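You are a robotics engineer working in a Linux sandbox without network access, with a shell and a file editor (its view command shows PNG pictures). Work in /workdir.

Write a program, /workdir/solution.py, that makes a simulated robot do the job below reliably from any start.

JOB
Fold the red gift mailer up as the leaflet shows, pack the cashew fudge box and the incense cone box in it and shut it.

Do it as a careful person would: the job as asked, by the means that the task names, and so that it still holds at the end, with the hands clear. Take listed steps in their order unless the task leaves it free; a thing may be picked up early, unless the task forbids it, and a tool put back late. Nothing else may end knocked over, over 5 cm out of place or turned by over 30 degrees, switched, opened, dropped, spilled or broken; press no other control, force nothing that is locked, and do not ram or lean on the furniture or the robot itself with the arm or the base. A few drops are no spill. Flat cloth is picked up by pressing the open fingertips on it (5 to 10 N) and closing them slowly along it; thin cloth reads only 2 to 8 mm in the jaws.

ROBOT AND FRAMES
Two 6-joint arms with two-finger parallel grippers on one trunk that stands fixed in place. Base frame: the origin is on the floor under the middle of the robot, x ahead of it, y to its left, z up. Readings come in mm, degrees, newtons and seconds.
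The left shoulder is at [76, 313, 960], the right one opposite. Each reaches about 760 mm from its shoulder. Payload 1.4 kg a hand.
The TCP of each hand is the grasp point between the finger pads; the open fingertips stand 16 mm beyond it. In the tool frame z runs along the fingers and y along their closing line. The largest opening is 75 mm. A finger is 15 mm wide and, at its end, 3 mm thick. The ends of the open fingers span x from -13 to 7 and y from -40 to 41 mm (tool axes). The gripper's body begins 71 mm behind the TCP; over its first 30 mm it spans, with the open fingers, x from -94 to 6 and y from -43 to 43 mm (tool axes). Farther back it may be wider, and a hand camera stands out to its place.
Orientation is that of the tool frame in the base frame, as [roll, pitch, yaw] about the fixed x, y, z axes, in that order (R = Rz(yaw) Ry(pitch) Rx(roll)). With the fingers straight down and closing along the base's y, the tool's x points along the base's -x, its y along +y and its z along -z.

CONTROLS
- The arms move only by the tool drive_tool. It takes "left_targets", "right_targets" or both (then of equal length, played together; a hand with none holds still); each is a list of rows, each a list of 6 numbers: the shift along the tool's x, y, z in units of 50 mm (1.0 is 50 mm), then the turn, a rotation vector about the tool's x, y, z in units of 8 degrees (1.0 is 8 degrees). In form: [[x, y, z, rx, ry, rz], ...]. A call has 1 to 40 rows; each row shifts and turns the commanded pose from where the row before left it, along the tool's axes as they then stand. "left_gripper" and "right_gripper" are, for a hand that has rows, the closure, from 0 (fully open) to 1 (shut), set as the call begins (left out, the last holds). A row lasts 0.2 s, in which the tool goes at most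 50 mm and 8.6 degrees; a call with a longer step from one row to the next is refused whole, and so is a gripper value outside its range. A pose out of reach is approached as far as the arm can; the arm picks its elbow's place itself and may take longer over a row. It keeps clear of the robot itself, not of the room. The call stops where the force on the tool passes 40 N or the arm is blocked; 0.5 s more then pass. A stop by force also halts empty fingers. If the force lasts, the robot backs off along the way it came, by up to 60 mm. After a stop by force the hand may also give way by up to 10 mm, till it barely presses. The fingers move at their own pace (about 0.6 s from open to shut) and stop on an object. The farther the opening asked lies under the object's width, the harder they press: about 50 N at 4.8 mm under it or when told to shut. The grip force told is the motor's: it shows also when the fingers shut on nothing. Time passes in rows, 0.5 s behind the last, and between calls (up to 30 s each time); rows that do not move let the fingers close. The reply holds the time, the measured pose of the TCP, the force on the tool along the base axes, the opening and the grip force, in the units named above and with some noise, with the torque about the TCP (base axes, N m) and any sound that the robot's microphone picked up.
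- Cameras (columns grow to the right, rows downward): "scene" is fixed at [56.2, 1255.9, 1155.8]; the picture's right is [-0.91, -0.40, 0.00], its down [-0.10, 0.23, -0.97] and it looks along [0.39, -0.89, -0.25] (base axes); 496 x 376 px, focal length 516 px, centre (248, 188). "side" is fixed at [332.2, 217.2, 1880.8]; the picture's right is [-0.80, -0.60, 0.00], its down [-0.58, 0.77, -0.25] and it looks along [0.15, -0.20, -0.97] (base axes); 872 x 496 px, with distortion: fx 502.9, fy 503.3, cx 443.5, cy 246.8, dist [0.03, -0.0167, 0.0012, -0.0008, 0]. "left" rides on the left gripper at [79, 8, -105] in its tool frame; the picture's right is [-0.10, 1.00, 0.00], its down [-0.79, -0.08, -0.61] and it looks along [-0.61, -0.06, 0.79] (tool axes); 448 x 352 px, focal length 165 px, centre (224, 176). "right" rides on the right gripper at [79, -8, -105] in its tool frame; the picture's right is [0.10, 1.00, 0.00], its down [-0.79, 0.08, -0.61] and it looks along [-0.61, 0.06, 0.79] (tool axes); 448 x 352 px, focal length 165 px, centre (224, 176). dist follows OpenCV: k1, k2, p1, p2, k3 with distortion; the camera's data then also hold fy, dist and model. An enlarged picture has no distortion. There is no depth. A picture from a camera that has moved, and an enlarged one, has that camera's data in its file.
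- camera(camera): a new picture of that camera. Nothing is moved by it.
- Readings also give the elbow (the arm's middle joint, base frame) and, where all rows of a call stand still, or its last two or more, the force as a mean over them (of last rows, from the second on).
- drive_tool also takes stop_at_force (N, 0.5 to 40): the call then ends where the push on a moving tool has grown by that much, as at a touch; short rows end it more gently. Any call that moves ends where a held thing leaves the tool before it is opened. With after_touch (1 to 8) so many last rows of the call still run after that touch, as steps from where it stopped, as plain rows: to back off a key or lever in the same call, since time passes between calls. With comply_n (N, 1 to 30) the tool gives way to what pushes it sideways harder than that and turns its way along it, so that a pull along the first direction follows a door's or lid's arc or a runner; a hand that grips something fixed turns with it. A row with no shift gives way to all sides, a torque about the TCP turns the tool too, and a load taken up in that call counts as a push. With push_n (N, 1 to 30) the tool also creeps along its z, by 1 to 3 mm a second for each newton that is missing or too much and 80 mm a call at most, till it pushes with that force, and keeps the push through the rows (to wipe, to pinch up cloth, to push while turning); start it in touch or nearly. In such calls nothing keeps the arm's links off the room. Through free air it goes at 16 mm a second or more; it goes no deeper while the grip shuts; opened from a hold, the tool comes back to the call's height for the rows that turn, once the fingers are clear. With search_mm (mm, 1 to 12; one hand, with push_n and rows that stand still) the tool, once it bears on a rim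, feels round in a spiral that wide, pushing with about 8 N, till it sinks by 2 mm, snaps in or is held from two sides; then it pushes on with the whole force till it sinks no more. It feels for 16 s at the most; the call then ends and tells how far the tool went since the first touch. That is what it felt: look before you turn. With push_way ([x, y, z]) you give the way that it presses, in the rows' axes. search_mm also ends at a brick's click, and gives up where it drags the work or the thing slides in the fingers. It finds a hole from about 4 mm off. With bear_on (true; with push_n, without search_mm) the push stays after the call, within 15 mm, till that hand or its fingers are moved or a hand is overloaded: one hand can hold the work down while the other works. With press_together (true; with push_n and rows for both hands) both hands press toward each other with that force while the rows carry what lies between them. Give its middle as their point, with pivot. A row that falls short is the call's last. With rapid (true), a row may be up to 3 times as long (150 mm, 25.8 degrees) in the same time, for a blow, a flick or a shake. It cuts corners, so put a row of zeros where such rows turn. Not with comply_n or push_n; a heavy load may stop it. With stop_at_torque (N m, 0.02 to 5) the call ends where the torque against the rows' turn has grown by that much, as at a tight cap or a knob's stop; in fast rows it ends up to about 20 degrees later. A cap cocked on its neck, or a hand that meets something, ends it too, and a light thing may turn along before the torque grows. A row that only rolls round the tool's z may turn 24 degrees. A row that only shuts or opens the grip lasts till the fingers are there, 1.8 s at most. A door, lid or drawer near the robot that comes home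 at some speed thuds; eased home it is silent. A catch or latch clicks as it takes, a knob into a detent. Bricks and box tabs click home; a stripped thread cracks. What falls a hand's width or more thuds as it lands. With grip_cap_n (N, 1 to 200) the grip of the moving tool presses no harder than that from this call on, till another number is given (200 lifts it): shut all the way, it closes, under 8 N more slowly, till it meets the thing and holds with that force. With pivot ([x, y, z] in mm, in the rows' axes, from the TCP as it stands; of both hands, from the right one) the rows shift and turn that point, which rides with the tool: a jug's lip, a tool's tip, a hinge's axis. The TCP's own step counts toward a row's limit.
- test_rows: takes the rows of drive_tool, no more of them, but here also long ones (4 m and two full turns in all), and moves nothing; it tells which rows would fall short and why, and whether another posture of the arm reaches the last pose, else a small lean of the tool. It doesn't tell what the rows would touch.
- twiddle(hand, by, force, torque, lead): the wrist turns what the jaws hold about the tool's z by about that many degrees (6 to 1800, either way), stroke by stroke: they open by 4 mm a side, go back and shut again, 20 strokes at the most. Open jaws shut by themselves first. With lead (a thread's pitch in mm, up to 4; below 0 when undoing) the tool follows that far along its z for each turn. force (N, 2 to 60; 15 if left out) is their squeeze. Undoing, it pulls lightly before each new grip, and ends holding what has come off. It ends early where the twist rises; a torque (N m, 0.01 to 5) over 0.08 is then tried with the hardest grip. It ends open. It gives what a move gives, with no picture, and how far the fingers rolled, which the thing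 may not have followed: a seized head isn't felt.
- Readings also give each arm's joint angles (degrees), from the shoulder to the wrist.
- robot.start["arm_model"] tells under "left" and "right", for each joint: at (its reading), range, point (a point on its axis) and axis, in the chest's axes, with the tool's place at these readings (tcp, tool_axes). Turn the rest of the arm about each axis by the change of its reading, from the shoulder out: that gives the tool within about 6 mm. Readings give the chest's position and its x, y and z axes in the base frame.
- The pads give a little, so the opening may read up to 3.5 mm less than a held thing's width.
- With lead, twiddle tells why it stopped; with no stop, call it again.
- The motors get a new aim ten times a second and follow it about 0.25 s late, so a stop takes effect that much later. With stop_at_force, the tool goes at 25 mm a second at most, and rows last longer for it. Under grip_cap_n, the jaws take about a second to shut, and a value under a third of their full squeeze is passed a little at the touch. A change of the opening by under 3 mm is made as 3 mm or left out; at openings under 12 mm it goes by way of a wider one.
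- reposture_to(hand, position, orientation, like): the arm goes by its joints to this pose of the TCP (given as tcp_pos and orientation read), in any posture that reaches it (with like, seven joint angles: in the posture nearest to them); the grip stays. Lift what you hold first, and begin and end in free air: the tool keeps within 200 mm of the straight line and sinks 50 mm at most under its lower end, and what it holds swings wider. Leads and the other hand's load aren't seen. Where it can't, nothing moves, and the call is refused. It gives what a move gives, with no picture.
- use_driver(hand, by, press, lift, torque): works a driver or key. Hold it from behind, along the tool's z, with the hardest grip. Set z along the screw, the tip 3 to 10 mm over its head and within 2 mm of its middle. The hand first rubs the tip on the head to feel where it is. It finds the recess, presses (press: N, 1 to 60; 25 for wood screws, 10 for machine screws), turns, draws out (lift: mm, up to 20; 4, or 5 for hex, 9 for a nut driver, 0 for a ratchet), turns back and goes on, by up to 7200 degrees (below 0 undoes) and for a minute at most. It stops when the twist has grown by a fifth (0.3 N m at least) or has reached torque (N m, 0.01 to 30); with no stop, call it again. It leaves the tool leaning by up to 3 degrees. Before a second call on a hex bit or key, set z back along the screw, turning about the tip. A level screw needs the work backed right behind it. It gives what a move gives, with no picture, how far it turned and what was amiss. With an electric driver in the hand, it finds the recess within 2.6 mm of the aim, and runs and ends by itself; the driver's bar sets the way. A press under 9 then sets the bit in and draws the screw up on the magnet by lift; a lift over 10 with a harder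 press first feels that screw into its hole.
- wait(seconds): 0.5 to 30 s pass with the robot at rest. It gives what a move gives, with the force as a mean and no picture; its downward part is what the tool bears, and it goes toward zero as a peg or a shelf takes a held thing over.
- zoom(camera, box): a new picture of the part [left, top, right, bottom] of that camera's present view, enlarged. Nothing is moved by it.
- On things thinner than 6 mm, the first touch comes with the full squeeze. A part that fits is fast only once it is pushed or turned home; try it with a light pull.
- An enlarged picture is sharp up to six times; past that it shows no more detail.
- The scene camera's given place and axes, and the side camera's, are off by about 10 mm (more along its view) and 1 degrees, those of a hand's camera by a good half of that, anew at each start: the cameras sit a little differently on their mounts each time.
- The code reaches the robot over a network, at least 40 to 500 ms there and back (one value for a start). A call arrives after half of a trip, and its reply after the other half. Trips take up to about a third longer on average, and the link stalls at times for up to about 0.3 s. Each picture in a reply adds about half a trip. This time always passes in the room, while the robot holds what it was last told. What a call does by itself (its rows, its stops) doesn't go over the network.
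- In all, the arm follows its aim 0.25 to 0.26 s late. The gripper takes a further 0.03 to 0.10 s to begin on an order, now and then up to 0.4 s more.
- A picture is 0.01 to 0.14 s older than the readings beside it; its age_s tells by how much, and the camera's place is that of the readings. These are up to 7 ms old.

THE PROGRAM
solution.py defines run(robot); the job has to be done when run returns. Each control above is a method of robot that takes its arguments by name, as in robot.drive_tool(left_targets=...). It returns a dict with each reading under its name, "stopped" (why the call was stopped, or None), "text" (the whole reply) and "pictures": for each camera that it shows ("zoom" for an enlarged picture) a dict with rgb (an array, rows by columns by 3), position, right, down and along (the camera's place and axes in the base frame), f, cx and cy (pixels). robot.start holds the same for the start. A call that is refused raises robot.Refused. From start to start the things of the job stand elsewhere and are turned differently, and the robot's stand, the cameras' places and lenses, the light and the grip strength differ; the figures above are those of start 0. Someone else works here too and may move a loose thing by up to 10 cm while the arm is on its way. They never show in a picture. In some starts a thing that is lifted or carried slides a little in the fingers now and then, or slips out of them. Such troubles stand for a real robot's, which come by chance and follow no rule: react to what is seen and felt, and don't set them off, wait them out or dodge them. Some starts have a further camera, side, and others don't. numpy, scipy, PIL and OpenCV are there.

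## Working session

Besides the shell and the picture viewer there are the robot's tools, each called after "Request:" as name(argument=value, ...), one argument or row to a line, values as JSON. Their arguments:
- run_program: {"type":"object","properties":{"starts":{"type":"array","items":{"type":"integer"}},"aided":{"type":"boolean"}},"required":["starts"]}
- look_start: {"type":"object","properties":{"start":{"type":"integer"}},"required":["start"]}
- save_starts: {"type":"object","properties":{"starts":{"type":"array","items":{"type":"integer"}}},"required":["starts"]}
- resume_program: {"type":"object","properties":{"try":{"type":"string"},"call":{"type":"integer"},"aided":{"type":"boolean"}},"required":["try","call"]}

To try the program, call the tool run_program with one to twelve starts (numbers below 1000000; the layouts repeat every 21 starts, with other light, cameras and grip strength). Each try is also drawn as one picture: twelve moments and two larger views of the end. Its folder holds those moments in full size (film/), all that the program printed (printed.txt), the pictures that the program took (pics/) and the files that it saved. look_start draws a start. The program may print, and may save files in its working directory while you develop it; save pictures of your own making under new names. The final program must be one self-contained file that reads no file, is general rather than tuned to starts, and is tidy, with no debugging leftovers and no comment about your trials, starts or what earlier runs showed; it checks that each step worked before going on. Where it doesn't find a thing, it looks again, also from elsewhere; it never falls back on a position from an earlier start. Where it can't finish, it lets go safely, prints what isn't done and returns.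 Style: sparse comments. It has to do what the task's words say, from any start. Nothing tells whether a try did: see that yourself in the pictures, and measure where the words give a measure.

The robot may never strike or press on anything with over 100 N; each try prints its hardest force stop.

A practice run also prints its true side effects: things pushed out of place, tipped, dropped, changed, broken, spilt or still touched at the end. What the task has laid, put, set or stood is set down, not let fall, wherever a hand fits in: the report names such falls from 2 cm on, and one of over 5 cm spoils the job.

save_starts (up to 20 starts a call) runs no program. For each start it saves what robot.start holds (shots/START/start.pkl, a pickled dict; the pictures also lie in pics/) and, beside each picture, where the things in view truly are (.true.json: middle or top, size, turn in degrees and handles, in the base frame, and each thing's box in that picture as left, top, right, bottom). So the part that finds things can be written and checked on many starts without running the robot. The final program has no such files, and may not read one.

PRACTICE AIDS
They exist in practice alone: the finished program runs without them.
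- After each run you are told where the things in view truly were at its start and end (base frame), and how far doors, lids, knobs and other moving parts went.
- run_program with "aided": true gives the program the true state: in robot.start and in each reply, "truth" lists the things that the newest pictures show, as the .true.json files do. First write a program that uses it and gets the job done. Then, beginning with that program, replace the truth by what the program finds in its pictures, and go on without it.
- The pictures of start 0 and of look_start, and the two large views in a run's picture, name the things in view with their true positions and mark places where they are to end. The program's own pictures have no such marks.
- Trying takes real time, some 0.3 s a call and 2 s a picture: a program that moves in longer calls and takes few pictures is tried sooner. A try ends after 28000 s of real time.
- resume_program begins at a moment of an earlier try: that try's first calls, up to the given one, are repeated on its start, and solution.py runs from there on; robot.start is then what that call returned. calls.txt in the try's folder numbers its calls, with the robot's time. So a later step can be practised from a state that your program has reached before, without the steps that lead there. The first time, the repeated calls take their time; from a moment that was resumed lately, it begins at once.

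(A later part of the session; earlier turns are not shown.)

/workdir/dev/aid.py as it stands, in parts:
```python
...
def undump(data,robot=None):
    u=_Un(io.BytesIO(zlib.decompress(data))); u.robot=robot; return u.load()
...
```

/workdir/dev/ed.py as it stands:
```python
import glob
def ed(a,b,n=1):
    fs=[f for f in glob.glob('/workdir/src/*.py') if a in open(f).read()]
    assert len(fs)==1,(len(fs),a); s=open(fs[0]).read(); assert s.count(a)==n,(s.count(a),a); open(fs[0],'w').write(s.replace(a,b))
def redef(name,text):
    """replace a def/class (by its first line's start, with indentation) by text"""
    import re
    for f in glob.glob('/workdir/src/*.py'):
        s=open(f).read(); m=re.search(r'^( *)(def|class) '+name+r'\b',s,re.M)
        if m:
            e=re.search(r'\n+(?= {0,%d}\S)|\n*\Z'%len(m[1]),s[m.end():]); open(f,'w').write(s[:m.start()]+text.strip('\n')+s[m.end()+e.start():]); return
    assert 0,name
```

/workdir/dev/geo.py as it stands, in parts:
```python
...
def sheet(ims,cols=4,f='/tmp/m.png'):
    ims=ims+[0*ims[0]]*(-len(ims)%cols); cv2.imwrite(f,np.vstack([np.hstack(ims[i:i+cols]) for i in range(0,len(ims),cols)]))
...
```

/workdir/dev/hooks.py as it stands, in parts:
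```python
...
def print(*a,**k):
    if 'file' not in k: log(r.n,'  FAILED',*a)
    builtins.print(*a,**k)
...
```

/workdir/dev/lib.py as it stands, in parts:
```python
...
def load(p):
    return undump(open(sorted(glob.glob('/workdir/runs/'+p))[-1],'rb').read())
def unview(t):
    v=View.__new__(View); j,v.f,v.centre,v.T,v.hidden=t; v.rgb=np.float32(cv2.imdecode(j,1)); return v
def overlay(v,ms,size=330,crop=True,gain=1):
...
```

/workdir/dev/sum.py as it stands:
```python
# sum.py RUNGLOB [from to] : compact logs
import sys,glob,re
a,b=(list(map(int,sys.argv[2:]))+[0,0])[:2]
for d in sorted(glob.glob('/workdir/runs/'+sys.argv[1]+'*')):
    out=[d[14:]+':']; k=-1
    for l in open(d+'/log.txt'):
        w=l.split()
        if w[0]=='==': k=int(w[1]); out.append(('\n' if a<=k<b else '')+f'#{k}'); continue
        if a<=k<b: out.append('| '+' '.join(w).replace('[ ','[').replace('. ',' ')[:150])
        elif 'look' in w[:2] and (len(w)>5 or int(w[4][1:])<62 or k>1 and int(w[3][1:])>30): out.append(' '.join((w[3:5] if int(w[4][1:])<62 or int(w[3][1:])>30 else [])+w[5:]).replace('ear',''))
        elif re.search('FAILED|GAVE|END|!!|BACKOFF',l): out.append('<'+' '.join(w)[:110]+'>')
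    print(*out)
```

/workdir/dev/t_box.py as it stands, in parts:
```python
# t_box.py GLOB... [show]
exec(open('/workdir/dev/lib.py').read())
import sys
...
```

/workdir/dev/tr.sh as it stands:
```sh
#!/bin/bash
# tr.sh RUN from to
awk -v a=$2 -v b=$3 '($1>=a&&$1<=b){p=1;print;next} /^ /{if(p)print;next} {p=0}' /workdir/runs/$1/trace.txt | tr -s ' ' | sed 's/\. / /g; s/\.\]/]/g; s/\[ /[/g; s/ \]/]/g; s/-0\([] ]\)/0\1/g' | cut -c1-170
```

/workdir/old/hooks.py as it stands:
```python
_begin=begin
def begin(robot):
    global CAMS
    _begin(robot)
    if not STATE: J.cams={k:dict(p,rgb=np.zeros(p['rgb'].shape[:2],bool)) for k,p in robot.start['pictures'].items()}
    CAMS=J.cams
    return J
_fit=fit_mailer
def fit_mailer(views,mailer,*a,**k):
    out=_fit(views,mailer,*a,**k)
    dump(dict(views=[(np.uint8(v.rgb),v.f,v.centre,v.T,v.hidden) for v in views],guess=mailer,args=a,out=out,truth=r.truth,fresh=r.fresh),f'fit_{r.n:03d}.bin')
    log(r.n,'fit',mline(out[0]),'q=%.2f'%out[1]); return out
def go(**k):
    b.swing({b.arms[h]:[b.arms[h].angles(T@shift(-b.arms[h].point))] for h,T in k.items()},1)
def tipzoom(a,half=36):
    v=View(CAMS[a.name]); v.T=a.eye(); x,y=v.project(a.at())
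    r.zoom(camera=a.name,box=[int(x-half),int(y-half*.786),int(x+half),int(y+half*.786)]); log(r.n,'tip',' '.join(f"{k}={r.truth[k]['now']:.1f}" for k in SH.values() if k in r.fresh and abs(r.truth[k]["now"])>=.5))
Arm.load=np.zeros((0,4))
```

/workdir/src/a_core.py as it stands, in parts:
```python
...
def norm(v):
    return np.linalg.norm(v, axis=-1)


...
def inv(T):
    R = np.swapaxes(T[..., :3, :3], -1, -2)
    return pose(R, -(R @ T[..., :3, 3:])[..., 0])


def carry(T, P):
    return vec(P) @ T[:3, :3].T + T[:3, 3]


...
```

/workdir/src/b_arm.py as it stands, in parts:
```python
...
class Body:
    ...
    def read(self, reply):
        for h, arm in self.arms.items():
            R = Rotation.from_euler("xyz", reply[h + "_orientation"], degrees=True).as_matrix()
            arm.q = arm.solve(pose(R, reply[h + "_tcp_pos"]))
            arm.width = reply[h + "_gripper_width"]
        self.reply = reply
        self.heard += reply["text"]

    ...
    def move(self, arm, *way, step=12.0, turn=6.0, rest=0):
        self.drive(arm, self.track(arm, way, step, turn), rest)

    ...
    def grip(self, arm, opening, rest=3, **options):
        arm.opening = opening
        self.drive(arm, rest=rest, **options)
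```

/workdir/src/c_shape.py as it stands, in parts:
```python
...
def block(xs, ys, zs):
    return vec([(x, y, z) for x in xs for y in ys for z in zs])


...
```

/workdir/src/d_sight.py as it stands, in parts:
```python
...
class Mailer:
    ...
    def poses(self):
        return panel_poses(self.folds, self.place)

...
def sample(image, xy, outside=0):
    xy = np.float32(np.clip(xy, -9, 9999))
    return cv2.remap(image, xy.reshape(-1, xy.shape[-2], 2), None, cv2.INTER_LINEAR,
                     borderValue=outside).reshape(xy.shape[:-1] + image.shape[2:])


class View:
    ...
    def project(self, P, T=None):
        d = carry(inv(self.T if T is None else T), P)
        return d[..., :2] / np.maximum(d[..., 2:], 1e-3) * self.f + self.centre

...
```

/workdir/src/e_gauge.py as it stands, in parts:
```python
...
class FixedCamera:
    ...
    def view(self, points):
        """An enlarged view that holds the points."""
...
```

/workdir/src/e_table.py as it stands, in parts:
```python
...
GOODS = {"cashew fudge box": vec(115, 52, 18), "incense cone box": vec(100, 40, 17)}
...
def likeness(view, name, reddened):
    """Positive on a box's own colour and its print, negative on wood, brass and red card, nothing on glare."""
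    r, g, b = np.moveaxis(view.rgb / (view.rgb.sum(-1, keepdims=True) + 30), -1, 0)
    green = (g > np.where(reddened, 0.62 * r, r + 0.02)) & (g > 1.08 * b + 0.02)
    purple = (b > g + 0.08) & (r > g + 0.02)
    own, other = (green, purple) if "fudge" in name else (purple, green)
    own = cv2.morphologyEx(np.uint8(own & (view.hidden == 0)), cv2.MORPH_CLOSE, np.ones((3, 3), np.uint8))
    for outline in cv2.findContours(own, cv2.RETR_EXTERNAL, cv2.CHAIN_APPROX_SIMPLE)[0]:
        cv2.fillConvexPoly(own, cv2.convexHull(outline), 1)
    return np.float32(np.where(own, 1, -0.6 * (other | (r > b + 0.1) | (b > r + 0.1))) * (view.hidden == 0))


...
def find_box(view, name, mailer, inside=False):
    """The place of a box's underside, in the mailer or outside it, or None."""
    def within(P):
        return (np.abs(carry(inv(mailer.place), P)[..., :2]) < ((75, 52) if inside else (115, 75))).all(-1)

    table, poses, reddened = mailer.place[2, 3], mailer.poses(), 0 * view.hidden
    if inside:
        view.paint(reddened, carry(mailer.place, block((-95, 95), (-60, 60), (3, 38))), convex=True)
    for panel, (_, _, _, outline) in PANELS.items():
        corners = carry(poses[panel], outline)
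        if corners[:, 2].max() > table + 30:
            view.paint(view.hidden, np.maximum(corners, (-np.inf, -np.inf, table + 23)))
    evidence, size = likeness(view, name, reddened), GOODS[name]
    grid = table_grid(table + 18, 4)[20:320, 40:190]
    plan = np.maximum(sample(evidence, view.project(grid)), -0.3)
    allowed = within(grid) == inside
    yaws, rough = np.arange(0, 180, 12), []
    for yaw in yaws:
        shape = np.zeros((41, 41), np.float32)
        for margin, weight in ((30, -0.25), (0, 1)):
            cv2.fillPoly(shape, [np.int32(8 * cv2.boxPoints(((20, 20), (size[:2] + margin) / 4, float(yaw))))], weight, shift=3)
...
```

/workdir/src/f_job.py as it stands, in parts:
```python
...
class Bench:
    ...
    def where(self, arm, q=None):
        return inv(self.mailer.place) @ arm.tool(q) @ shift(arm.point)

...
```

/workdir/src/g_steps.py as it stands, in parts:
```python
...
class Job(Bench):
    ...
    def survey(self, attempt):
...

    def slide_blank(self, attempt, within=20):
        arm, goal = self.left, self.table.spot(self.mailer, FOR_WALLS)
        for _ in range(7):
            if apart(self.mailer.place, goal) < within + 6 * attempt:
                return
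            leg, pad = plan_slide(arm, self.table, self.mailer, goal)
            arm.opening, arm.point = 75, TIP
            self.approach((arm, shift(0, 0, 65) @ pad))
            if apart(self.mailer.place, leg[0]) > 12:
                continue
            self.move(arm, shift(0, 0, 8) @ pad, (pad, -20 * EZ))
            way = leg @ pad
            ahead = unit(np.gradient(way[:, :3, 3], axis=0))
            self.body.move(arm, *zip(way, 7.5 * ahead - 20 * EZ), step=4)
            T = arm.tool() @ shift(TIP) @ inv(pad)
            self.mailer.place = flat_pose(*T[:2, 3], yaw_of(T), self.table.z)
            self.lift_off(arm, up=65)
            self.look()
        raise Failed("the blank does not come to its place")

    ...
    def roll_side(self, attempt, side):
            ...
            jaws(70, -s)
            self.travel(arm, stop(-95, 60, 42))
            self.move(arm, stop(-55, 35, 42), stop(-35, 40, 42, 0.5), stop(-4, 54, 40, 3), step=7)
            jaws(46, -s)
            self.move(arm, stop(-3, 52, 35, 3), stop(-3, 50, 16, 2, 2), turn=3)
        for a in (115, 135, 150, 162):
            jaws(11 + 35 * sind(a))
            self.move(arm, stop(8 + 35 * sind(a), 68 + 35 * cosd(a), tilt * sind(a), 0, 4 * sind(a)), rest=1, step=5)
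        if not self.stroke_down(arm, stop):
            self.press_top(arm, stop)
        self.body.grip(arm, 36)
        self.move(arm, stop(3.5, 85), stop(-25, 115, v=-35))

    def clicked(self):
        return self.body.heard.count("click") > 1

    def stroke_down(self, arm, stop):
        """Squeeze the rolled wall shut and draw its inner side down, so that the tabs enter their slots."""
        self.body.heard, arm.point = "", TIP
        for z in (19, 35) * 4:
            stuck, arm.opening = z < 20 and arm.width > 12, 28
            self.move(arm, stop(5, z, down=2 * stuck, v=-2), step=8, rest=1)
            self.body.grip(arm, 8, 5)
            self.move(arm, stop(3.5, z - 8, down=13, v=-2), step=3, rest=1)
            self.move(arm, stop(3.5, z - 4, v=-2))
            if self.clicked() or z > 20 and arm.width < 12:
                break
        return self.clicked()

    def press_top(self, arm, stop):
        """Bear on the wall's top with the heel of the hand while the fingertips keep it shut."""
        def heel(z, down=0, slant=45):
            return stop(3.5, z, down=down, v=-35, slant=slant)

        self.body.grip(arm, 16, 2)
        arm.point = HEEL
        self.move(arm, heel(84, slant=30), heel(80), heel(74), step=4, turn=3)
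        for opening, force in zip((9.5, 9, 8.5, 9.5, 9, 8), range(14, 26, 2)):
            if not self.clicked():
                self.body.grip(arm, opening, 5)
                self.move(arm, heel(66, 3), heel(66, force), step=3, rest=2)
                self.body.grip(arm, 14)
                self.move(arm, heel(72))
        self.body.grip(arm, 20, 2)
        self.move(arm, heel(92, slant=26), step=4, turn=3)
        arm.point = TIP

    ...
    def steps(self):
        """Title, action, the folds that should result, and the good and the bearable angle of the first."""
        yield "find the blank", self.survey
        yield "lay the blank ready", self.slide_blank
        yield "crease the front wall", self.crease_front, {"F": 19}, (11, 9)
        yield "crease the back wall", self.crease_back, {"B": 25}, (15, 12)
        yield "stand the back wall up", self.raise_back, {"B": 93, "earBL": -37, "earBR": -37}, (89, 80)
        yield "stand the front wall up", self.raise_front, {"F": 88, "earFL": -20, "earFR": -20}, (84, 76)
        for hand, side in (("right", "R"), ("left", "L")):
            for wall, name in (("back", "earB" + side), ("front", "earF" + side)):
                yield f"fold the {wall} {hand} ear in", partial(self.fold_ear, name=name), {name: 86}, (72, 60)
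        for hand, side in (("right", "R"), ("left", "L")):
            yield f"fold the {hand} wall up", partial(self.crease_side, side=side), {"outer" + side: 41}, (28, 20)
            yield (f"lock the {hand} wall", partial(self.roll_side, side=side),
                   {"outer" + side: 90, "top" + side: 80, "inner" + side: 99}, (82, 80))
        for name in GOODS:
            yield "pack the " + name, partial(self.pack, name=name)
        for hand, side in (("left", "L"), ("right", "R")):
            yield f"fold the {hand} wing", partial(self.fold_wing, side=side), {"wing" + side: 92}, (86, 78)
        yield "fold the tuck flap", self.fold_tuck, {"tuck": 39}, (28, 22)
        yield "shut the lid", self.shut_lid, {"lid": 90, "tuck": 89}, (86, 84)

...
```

```bash
cd /workdir && cat > /tmp/e.py <<'E'
exec(open('/workdir/dev/ed.py').read())
ed("""        if not self.stroke_down(arm, stop):
            self.press_top(arm, stop)
""","""        self.stroke_down(arm, stop)
        self.press_top(arm, stop)
""")
ed("""                break
        return self.clicked()
""","""                break
""")
ed("""        for opening, force in zip((9.5, 9, 8.5, 9.5, 9, 8), range(14, 26, 2)):
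            if not self.clicked():
                self.body.grip(arm, opening, 5)
                self.move(arm, heel(66, 3), heel(66, force), step=3, rest=2)
                self.body.grip(arm, 14)
                self.move(arm, heel(72))
""","""        for opening in (9.5, 9, 8.5) * 2:
            if not self.clicked():
                self.body.grip(arm, opening, 5)
            self.move(arm, heel(66, 3), heel(66, 19 - 4 * arm.side), step=3, rest=2)
            self.body.grip(arm, 13)
            self.move(arm, heel(72))
            if self.clicked():
                break
""")
ed("""        yield "lay the blank ready", self.slide_blank
""","""        yield "lay the blank ready", self.lay_ready
""")
ed("""    def slide_blank(self, attempt, within=20):
""","""    def lay_ready(self, attempt):
        if attempt == 2:
            self.survey(attempt)
        self.slide_blank(attempt, 20)

    def slide_blank(self, attempt, within):
""")
E
python3 /tmp/e.py; python3 dev/sum.py 086_start321 16 17 | tail -1 | cut -c1-500; awk '$2==16' runs/086_start321/trace.txt | awk '$3=="fold_wing"{print $1}' | sed -n '1p;$p'; dev/tr.sh 086_start321 545 615 | grep fold_wing | cut -d' ' -f1,5- | sed 's/\] [0-9.]* [0-9.]*$/]/' | paste - - 
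```

```text
#16 | 537 look 390,141,-122 d6 q90 | 544 look 419,191,-82 d9 q85 | 578 look 413,191,-81 d9 q71 wingL=32 | 578 BACKOFF | 591 look 418,189,-81 d6 q85 wingL=32 | 596 look 414,190,-80 d4 q83 | 629 look 415,191,-81 d2 q84 wingL=82 #17 wingR=96 #18 tuck=37 #19 lid=91 tuck=89 VIS tuck:72/89 wingL:81/89 <731 BACKOFF> <END 20 731 2297s>
540
625
547 [-125 82 109] [-125 81 107] [0 0 0] [0 1 1]	548 [-130 58 110] [-128 60 109] [0.2 -1.5 0] [-1 -1 2]
549 [-129 48 110] [-125 52 112] [0.7 -1.9 0.1] [-1 -2 1]	550 [-126 39 110] [-122 45 112] [1.4 -2.2 0.1] [0 -2 1]
551 [-122 31 111] [-118 41 113] [2.3 -2.2 0.1] [1 -3 1]	552 [-116 26 111] [-113 41 114] [3.4 -2.1 0.1] [2 -4 0]
553 [-116 24 111] [-113 41 114] [4.4 -2.7 0.1] [3 -5 1]	554 [-116 21 111] [-113 39 114] [5.6 -3.5 0.1] [4 -6 1]
555 [-116 18 111] [-111 34 116] [6.8 -4.2 0.1] [5 -7 1]	556 [-109 19 111] [-105 37 118] [7.6 -2.6 0.1] [6 -5 0]
557 [-109 19 111] [-104 38 118] [3.8 -1.3 0] [2 -4 0]	558 [-129 54 110] [-126 60 110] [0 0 0] [-1 -1 1]
559 [-129 49 110] [-124 45 107] [0.5 -1.4 0] [-1 0 1]	560 [-126 40 110] [-120 41 113] [1.1 -1.7 0] [0 -1 0]
561 [-122 34 111] [-118 40 112] [1.4 -1.4 0] [0 -2 1]	562 [-116 29 111] [-112 38 113] [2 -1.2 0] [1 -2 1]
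563 [-109 26 111] [-108 39 114] [2.5 -0.9 0] [2 -2 1]	564 [-100 24 111] [-102 40 115] [3.4 -0.4 0] [3 -2 0]
565 [-92 25 111] [-92 43 118] [4 0.5 0] [4 -1 -1]	566 [-84 26 111] [-88 47 119] [3.4 1.2 0] [5 -1 -2]
567 [-76 29 111] [-86 53 119] [2.6 1.7 0] [5 0 -2]	568 [-68 33 111] [-84 59 121] [1.6 1.6 0] [6 1 -3]
569 [-62 39 111] [-82 66 123] [1.1 1.7 0] [6 1 -3]	570 [-58 46 110] [-82 72 121] [0.7 1.9 -0.1] [6 1 -2]
571 [-55 54 110] [-80 80 122] [0.2 2 -0.1] [6 1 -2]	572 [-55 54 110] [-79 84 124] [0.4 4 -0.1] [5 1 -2]
573 [-126 46 110] [-122 52 111] [0 0 0] [-2 -1 2]	574 [-145 50 145] [-144 55 147] [0 0 0] [-1 0 0]
601 [-125 79 111] [-123 78 109] [0 0 0] [-1 0 1]	602 [-130 55 110] [-128 49 112] [0.2 -1.5 0] [0 0 0]
603 [-129 45 110] [-128 37 111] [0.7 -1.9 -0.1] [0 0 1]	604 [-126 37 109] [-125 30 108] [1.1 -1.7 -0.1] [0 0 2]
605 [-122 31 109] [-120 27 108] [1.4 -1.4 0] [1 0 2]	606 [-115 26 109] [-114 22 108] [1.7 -1 0] [1 1 2]
607 [-108 23 109] [-107 21 108] [1.9 -0.6 0] [1 0 1]	608 [-108 23 109] [-97 18 110] [4.8 -1.6 0] [1 -1 2]
609 [-129 52 110] [-125 58 111] [0 0 0] [-1 -1 0]	610 [-129 47 110] [-125 40 106] [0.5 -1.4 0] [-1 0 1]
611 [-126 37 109] [-122 29 110] [1.1 -1.7 -0.1] [0 1 1]	612 [-122 31 109] [-117 23 109] [1.4 -1.4 0] [0 0 1]
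613 [-115 26 109] [-111 19 110] [1.7 -1 0] [0 1 1]	614 [-108 23 109] [-104 17 108] [1.9 -0.6 0] [1 1 1]
615 [-100 22 109] [-95 15 108] [2 -0.2 0] [0 1 1]	
```

```bash
cd /workdir && python3 dev/sum.py 086_start316 14 16 | tail -2 | cut -c1-1100; cat dev/t_box.py; cat > /tmp/t.py <<'E'
exec(open('/workdir/dev/lib.py').read())
ims=[]
for f in sorted(glob.glob('/workdir/runs/086_start316/box_04*_i.bin')):
    D=undump(open(f,'rb').read()); v=unview(D['views'][0])
    if norm(v.T[:3,3]-D['mailer'].place[:3,3])<350: im=overlay(v,[D['mailer']],300); cv2.putText(im,f[-10:-6],(5,15),0,.5,(0,255,255)); ims.append(im)
sheet(ims[:8],4)
E
python3 /tmp/t.py
```

```text
#14 | 359 box c err 4,2,6 | 361 box c err 2,4,1 | 374 look 409,191,-91 d2 q68 | !! 380 ["right hand out of reach, approached as far as the arm can: row 1 (row 1: the arm can't take that pose from this posture; short by 0.0 mm and  | 384 box c err 2,-4,-0 in 14,20,0 z12 t0 
#15 | 386 box i err 4,5,9 | 391 look 406,191,-91 d3 q82 | 397 look 441,143,-120 d6 q81 | 402 box i err 6,5,2 | 414 look 442,143,-121 d2 q77 | 421 box i None | 423 box i None | 423 FAILED pack the incense cone box: the box is not in the mailer | 423 BACKOFF | 431 look 439,139,-119 d9 q84 | 434 box i None | 436 box i None | 438 box i None | 440 box i None | 440 box i None | 442 box i None | 444 box i None | 444 box i None | 446 box i None | 448 box i None | 448 box i None | 448 FAILED pack the incense cone box: the box is not to be seen | 448 BACKOFF | 453 look 439,140,-118 d2 q83 | 456 box i err -1,5,4 in 13,-28,1 z11 t0 #16 wingL=97 #17 wingR=98 VIS off9 #18 tuck=40 VIS wingR:89/97 #19 VIS wingR:89/97 <!! 584 ['stopped in row 3 (left hand): the held thing left the tool; the commanded pose is now the measured on> lid=91 tuck=88 <595 BACKOFF> <END 20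 595 2182s>
# t_box.py GLOB... [show]
exec(open('/workdir/dev/lib.py').read())
import sys
ims=[]
for g in sys.argv[1:]:
  for f in sorted(glob.glob('/workdir/runs/'+g)):
    d=load(f[14:]); v=unview(d['views'][0]); t=d['true']; m=d.get('mailer')
    if m is None or not t: continue
    off=load(f[14:].split('/')[0]+'/ck_1_*').off if 'last' not in dir() or last!=f[:-14] else off; last=f[:-14]
    Tt=flat_pose(*(t['centre'][:2]+vec(off)),t['yaw'],m.place[2,3]+t['centre'][2]-749); out=find_box(v,d['name'],m,(norm((inv(m.place)@Tt)[:2,3])<100)!=('neg' in sys.argv))
    U=inv(m.place)@Tt; ev=likeness(v,d['name'],0); C=CORNERS*GOODS[d['name']]
    D=None if out is None else inv(Tt)@out
    print(f[23:-4],'in' if norm(U[:2,3])<120 else '','true %.2f'%box_fit(v,ev,carry(Tt,C)),None if out is None else 'err %.0f,%.0f,%.0f s%.2f'%(*D[:2,3],(yaw_of(D)+90)%180-90,box_fit(v,ev,carry(out,C))))
    if 'show' in sys.argv:
        im=np.uint8(np.clip(v.rgb[...,::-1]*1.8,0,255)).copy(); e=np.uint8(np.dstack([128+127*ev]*3))
        for T,c in ((Tt,(0,255,0)),(out,(0,255,255))):
            if T is not None: cv2.polylines(e,[np.int32(cv2.convexHull(np.float32(v.project(carry(T,C)))))],True,c,1)
        ims+=[cv2.resize(im,(336,264)),cv2.resize(e,(336,264))]
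if ims: sheet(ims,4)
```

View /tmp/m.png

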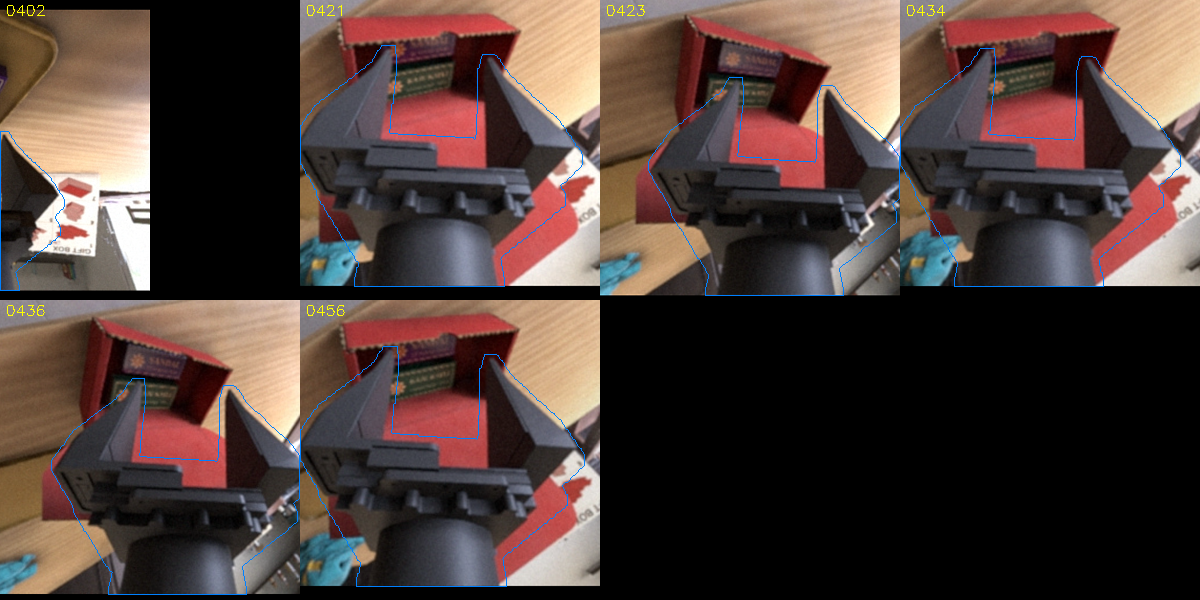

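```bash
cd /workdir && cat > /tmp/t.py <<'E'
exec(open('/workdir/dev/lib.py').read())
np.set_printoptions(precision=2)
for n in ('0421','0423','0436'):
    D=load(f'086_start316/box_{n}_i.bin'); v=unview(D['views'][0]); M=D['mailer'].place; print(n,carry(inv(M),v.T[:3,3]).round(),end=' ')
    for P in (block(range(-25,40,4),range(-35,-12,3),[20]),block(range(-35,20,4),range(5,40,3),[20]),block(range(-85,-55,4),range(-20,40,3),[3])):
        c=sample(v.rgb,v.project(carry(M,P))); print(np.median(c/(c.sum(1)+30)[:,None],0),np.median(c,0).round(),end='')
    print()
E
python3 /tmp/t.py; python3 dev/t_box.py '08[56]*/box_0[3-6]*' | grep ' in ' | sed 's/_start//; s/\/box//; s/ in true//; s/err//' | tr '\n' ';'
```

```text
0421 [  99. -153.  227.] [0.38 0.21 0.26] [80. 43. 53.][0.33 0.3  0.23] [72. 66. 51.][0.51 0.1  0.08] [47.  9.  7.]
0423 [ 149. -104.  246.] [0.36 0.24 0.28] [84. 57. 62.][0.32 0.3  0.23] [63. 60. 45.][0.5  0.08 0.07] [44.  7.  6.]
0436 [ 148. -102.  248.] [0.36 0.24 0.27] [78. 52. 57.][0.32 0.3  0.23] [61. 58. 44.][0.49 0.09 0.08] [45.  8.  7.]
210_0444_c 0.30  -2,-3,0 s0.34;210_0485_i 0.29  -2,-4,6 s0.51;213_0453_c 0.27  4,-0,-4 s0.33;213_0496_i 0.27  -4,-3,2 s0.54;217_0411_c 0.32  -4,0,-2 s0.27;217_0452_i 0.29  -1,3,3 s0.47;218_0419_c 0.24  4,-3,-0 s0.42;218_0462_i 0.38  -5,-1,2 s0.54;221_0430_c 0.36  -3,-0,-3 s0.45;221_0472_i 0.35  -3,2,2 s0.43;222_0416_c 0.37  -0,0,-2 s0.38;222_0456_i 0.49  -1,-0,-1 s0.57;224_0414_c 0.49  -2,2,-1 s0.55;224_0456_i 0.27  -3,-4,-3 s0.50;227_0440_c 0.45  -2,2,-2 s0.45;227_0481_i 0.19  0,7,0 s0.53;228_0469_c 0.29  -1,-3,-3 s0.30;228_0513_i 0.39  1,-2,1 s0.54;229_0439_c 0.25  -1,0,-2 s0.24;229_0483_i 0.49  -1,1,0 s0.49;230_0418_c 0.42  0,2,-1 s0.43;230_0456_i 0.28  1,3,1 s0.50;316_0384_c 0.25  2,-4,0 s0.26;316_0421_i 0.22 None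;316_0423_i 0.04 None;316_0434_i 0.13  -48,-29,43 s0.25;316_0436_i 0.02 None;316_0438_i 0.42  3,0,2 s0.48;316_0440_i 0.16 None;316_0442_i 0.24  39,9,12 s0.39;316_0444_i 0.18  0,-0,5 s0.21;316_0446_i 0.00 None;316_0448_i 0.16 None;316_0456_i 0.15 None;317_0403_c 0.37  0,4,-1 s0.42;317_0446_i 0.16  -2,6,1 s0.55;319_0442_c 0.46  1,-4,0 s0.41;319_0484_i 0.23  5,-5,2 s0.47;320_0438_c 0.43  -1,1,-1 s0.45;320_0481_i 0.18  -2,-6,-1 s0.53;321_0486_c 0.33  -1,0,-0 s0.31;321_0531_i 0.28  0,5,1 s0.54;323_0376_c 0.21  3,-3,-2 s0.33;323_0416_i 0.39  -3,-1,1 s0.55;324_0456_c 0.30  -3,4,-3 s0.25;324_0499_i 0.40  -2,1,-0 s0.48;331_0442_c 0.45  -2,2,-1 s0.43;331_0483_i 0.31  -2,3,-0 s0.54;333_0495_c 0.22  0,2,-2 s0.21;333_0540_i 0.15  -7,6,4 s0.30;
```

```bash
cd /workdir && cat > /tmp/e.py <<'E'
exec(open('/workdir/dev/ed.py').read())
ed("purple = (b > g + 0.08) & (r > g + 0.02)","purple = (b > g + np.where(reddened & (r < 2 * b), 0.015, 0.08)) & (r > g + 0.02)")
ed("mailer.poses(), 0 * view.hidden","mailer.poses(), 0 * view.hidden")
ed("likeness(view, name, reddened), GOODS[name]","likeness(view, name, reddened > 0), GOODS[name]")
E
python3 /tmp/e.py; python3 - <<'E'
s=open('/workdir/dev/t_box.py').read()
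s=s.replace("ims=[]\n","ims=[]; _lk=likeness\ndef likeness(*a):\n    global ev\n    ev=_lk(*a); return ev\n").replace("ev=likeness(v,d['name'],0); ","")
s=s.replace("ims+=[cv2.resize(im,(336,264)),cv2.resize(e,(336,264))]","c=np.int32(np.clip(v.project(Tt[:3,3]),50,300)); ims+=[cv2.resize(x[c[1]-40:c[1]+40,c[0]-50:c[0]+50],(200,160)) for x in(im,e)]").replace("sheet(ims,4)","sheet(ims,6)")
open('/workdir/dev/t_box.py','w').write(s)
E
python3 dev/t_box.py '08[56]*/box_0[3-6]*' | grep ' in ' | sed 's/_start//; s/\/box//; s/ in true [0-9.-]*//; s/err//' | tr '\n' ';'; echo; python3 dev/t_box.py '085*229/box_0439*' '086*316/box_0384*' '086*324/box_0456*' '086*333/box_0495*' '085*217/box_0411*' '086*316/box_042[13]*' '086*333/box_0540*' '085*224/box_0414*' show >/dev/null
```

```text
210_0444_c  -2,-3,0 s0.72;210_0485_i  0,-6,1 s0.63;213_0453_c  3,-0,-3 s0.65;213_0496_i  -4,-4,-1 s0.59;217_0411_c  -4,0,-2 s0.67;217_0452_i  -5,6,0 s0.56;218_0419_c  4,-3,-0 s0.69;218_0462_i  -0,-2,4 s0.57;221_0430_c  -3,-0,-3 s0.66;221_0472_i  -3,0,3 s0.48;222_0416_c  -0,0,-2 s0.68;222_0456_i  -1,-3,-2 s0.58;224_0414_c  -2,2,-1 s0.73;224_0456_i  -3,-5,-2 s0.54;227_0440_c  -2,2,-2 s0.69;227_0481_i  -2,8,-2 s0.61;228_0469_c  -1,-3,-3 s0.69;228_0513_i  4,-3,-2 s0.60;229_0439_c  -1,0,-2 s0.63;229_0483_i  2,-1,-4 s0.57;230_0418_c  0,2,-1 s0.69;230_0456_i  0,6,2 s0.59;316_0384_c  3,-4,-0 s0.67;316_0421_i  5,-8,-1 s0.57;316_0423_i  6,-5,1 s0.51;316_0434_i  3,-2,-2 s0.59;316_0436_i  5,-5,1 s0.55;316_0438_i  5,-4,7 s0.55;316_0440_i  9,-4,-1 s0.54;316_0442_i  4,-7,-2 s0.47;316_0444_i  2,-4,-2 s0.48;316_0446_i None;316_0448_i  8,-5,-3 s0.52;316_0456_i  4,-4,-2 s0.60;317_0403_c  0,4,-1 s0.67;317_0446_i  -4,8,0 s0.60;319_0442_c  1,-4,0 s0.66;319_0484_i  4,-8,2 s0.57;320_0438_c  -1,1,-1 s0.70;320_0481_i  0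,-6,-1 s0.62;321_0486_c  -2,0,-1 s0.61;321_0531_i  -2,8,1 s0.60;323_0376_c  3,-3,-2 s0.66;323_0416_i  -1,-3,-0 s0.60;324_0456_c  -3,4,-3 s0.64;324_0499_i  -4,6,-1 s0.62;331_0442_c  -2,2,-1 s0.71;331_0483_i  -3,4,-0 s0.57;333_0495_c  0,2,-2 s0.64;333_0540_i  -0,-1,1 s0.51;
```

View /tmp/m.png

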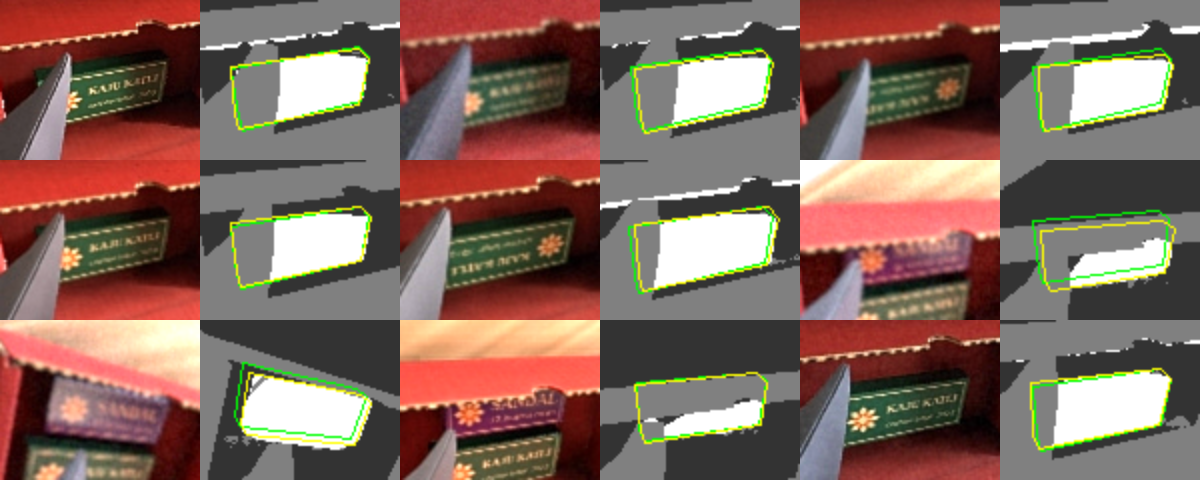

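```bash
cd /workdir; wc -l src/*.py; cat dev/mk.py
```

```text
  138 src/a_core.py
  270 src/b_arm.py
   81 src/c_shape.py
  132 src/c_space.py
  291 src/d_sight.py
  154 src/e_gauge.py
  169 src/e_table.py
  173 src/f_job.py
  581 src/g_steps.py
 1989 total
# mk.py 'CODE or file' [RUN STEP] : build a dev solution.py (optionally resuming a checkpoint; RUN like 080_start3)
import sys,glob,base64,re,json,os
os.chdir('/workdir')
s=''.join(open(f).read() for f in sorted(glob.glob('src/*.py')))+'\n'+open('dev/aid.py').read()+open('dev/hooks.py').read()
if len(sys.argv)>2:
    f=sorted(glob.glob(f'runs/{sys.argv[2]}/ck_{sys.argv[3]}_*.bin'))[-1]; n=int(f[:-4].split('_')[-1]); d=os.path.dirname(f)
    s+=f"N0={n}\nSTATE='{base64.b64encode(open(f,'rb').read()).decode()}'\n"; print('resume',d[5:],n)
else: s+="N0=0\nSTATE=None\n"
open('solution.py','w').write(s+(open(sys.argv[1]).read() if os.path.exists(sys.argv[1]) else sys.argv[1]+'\n'))
```

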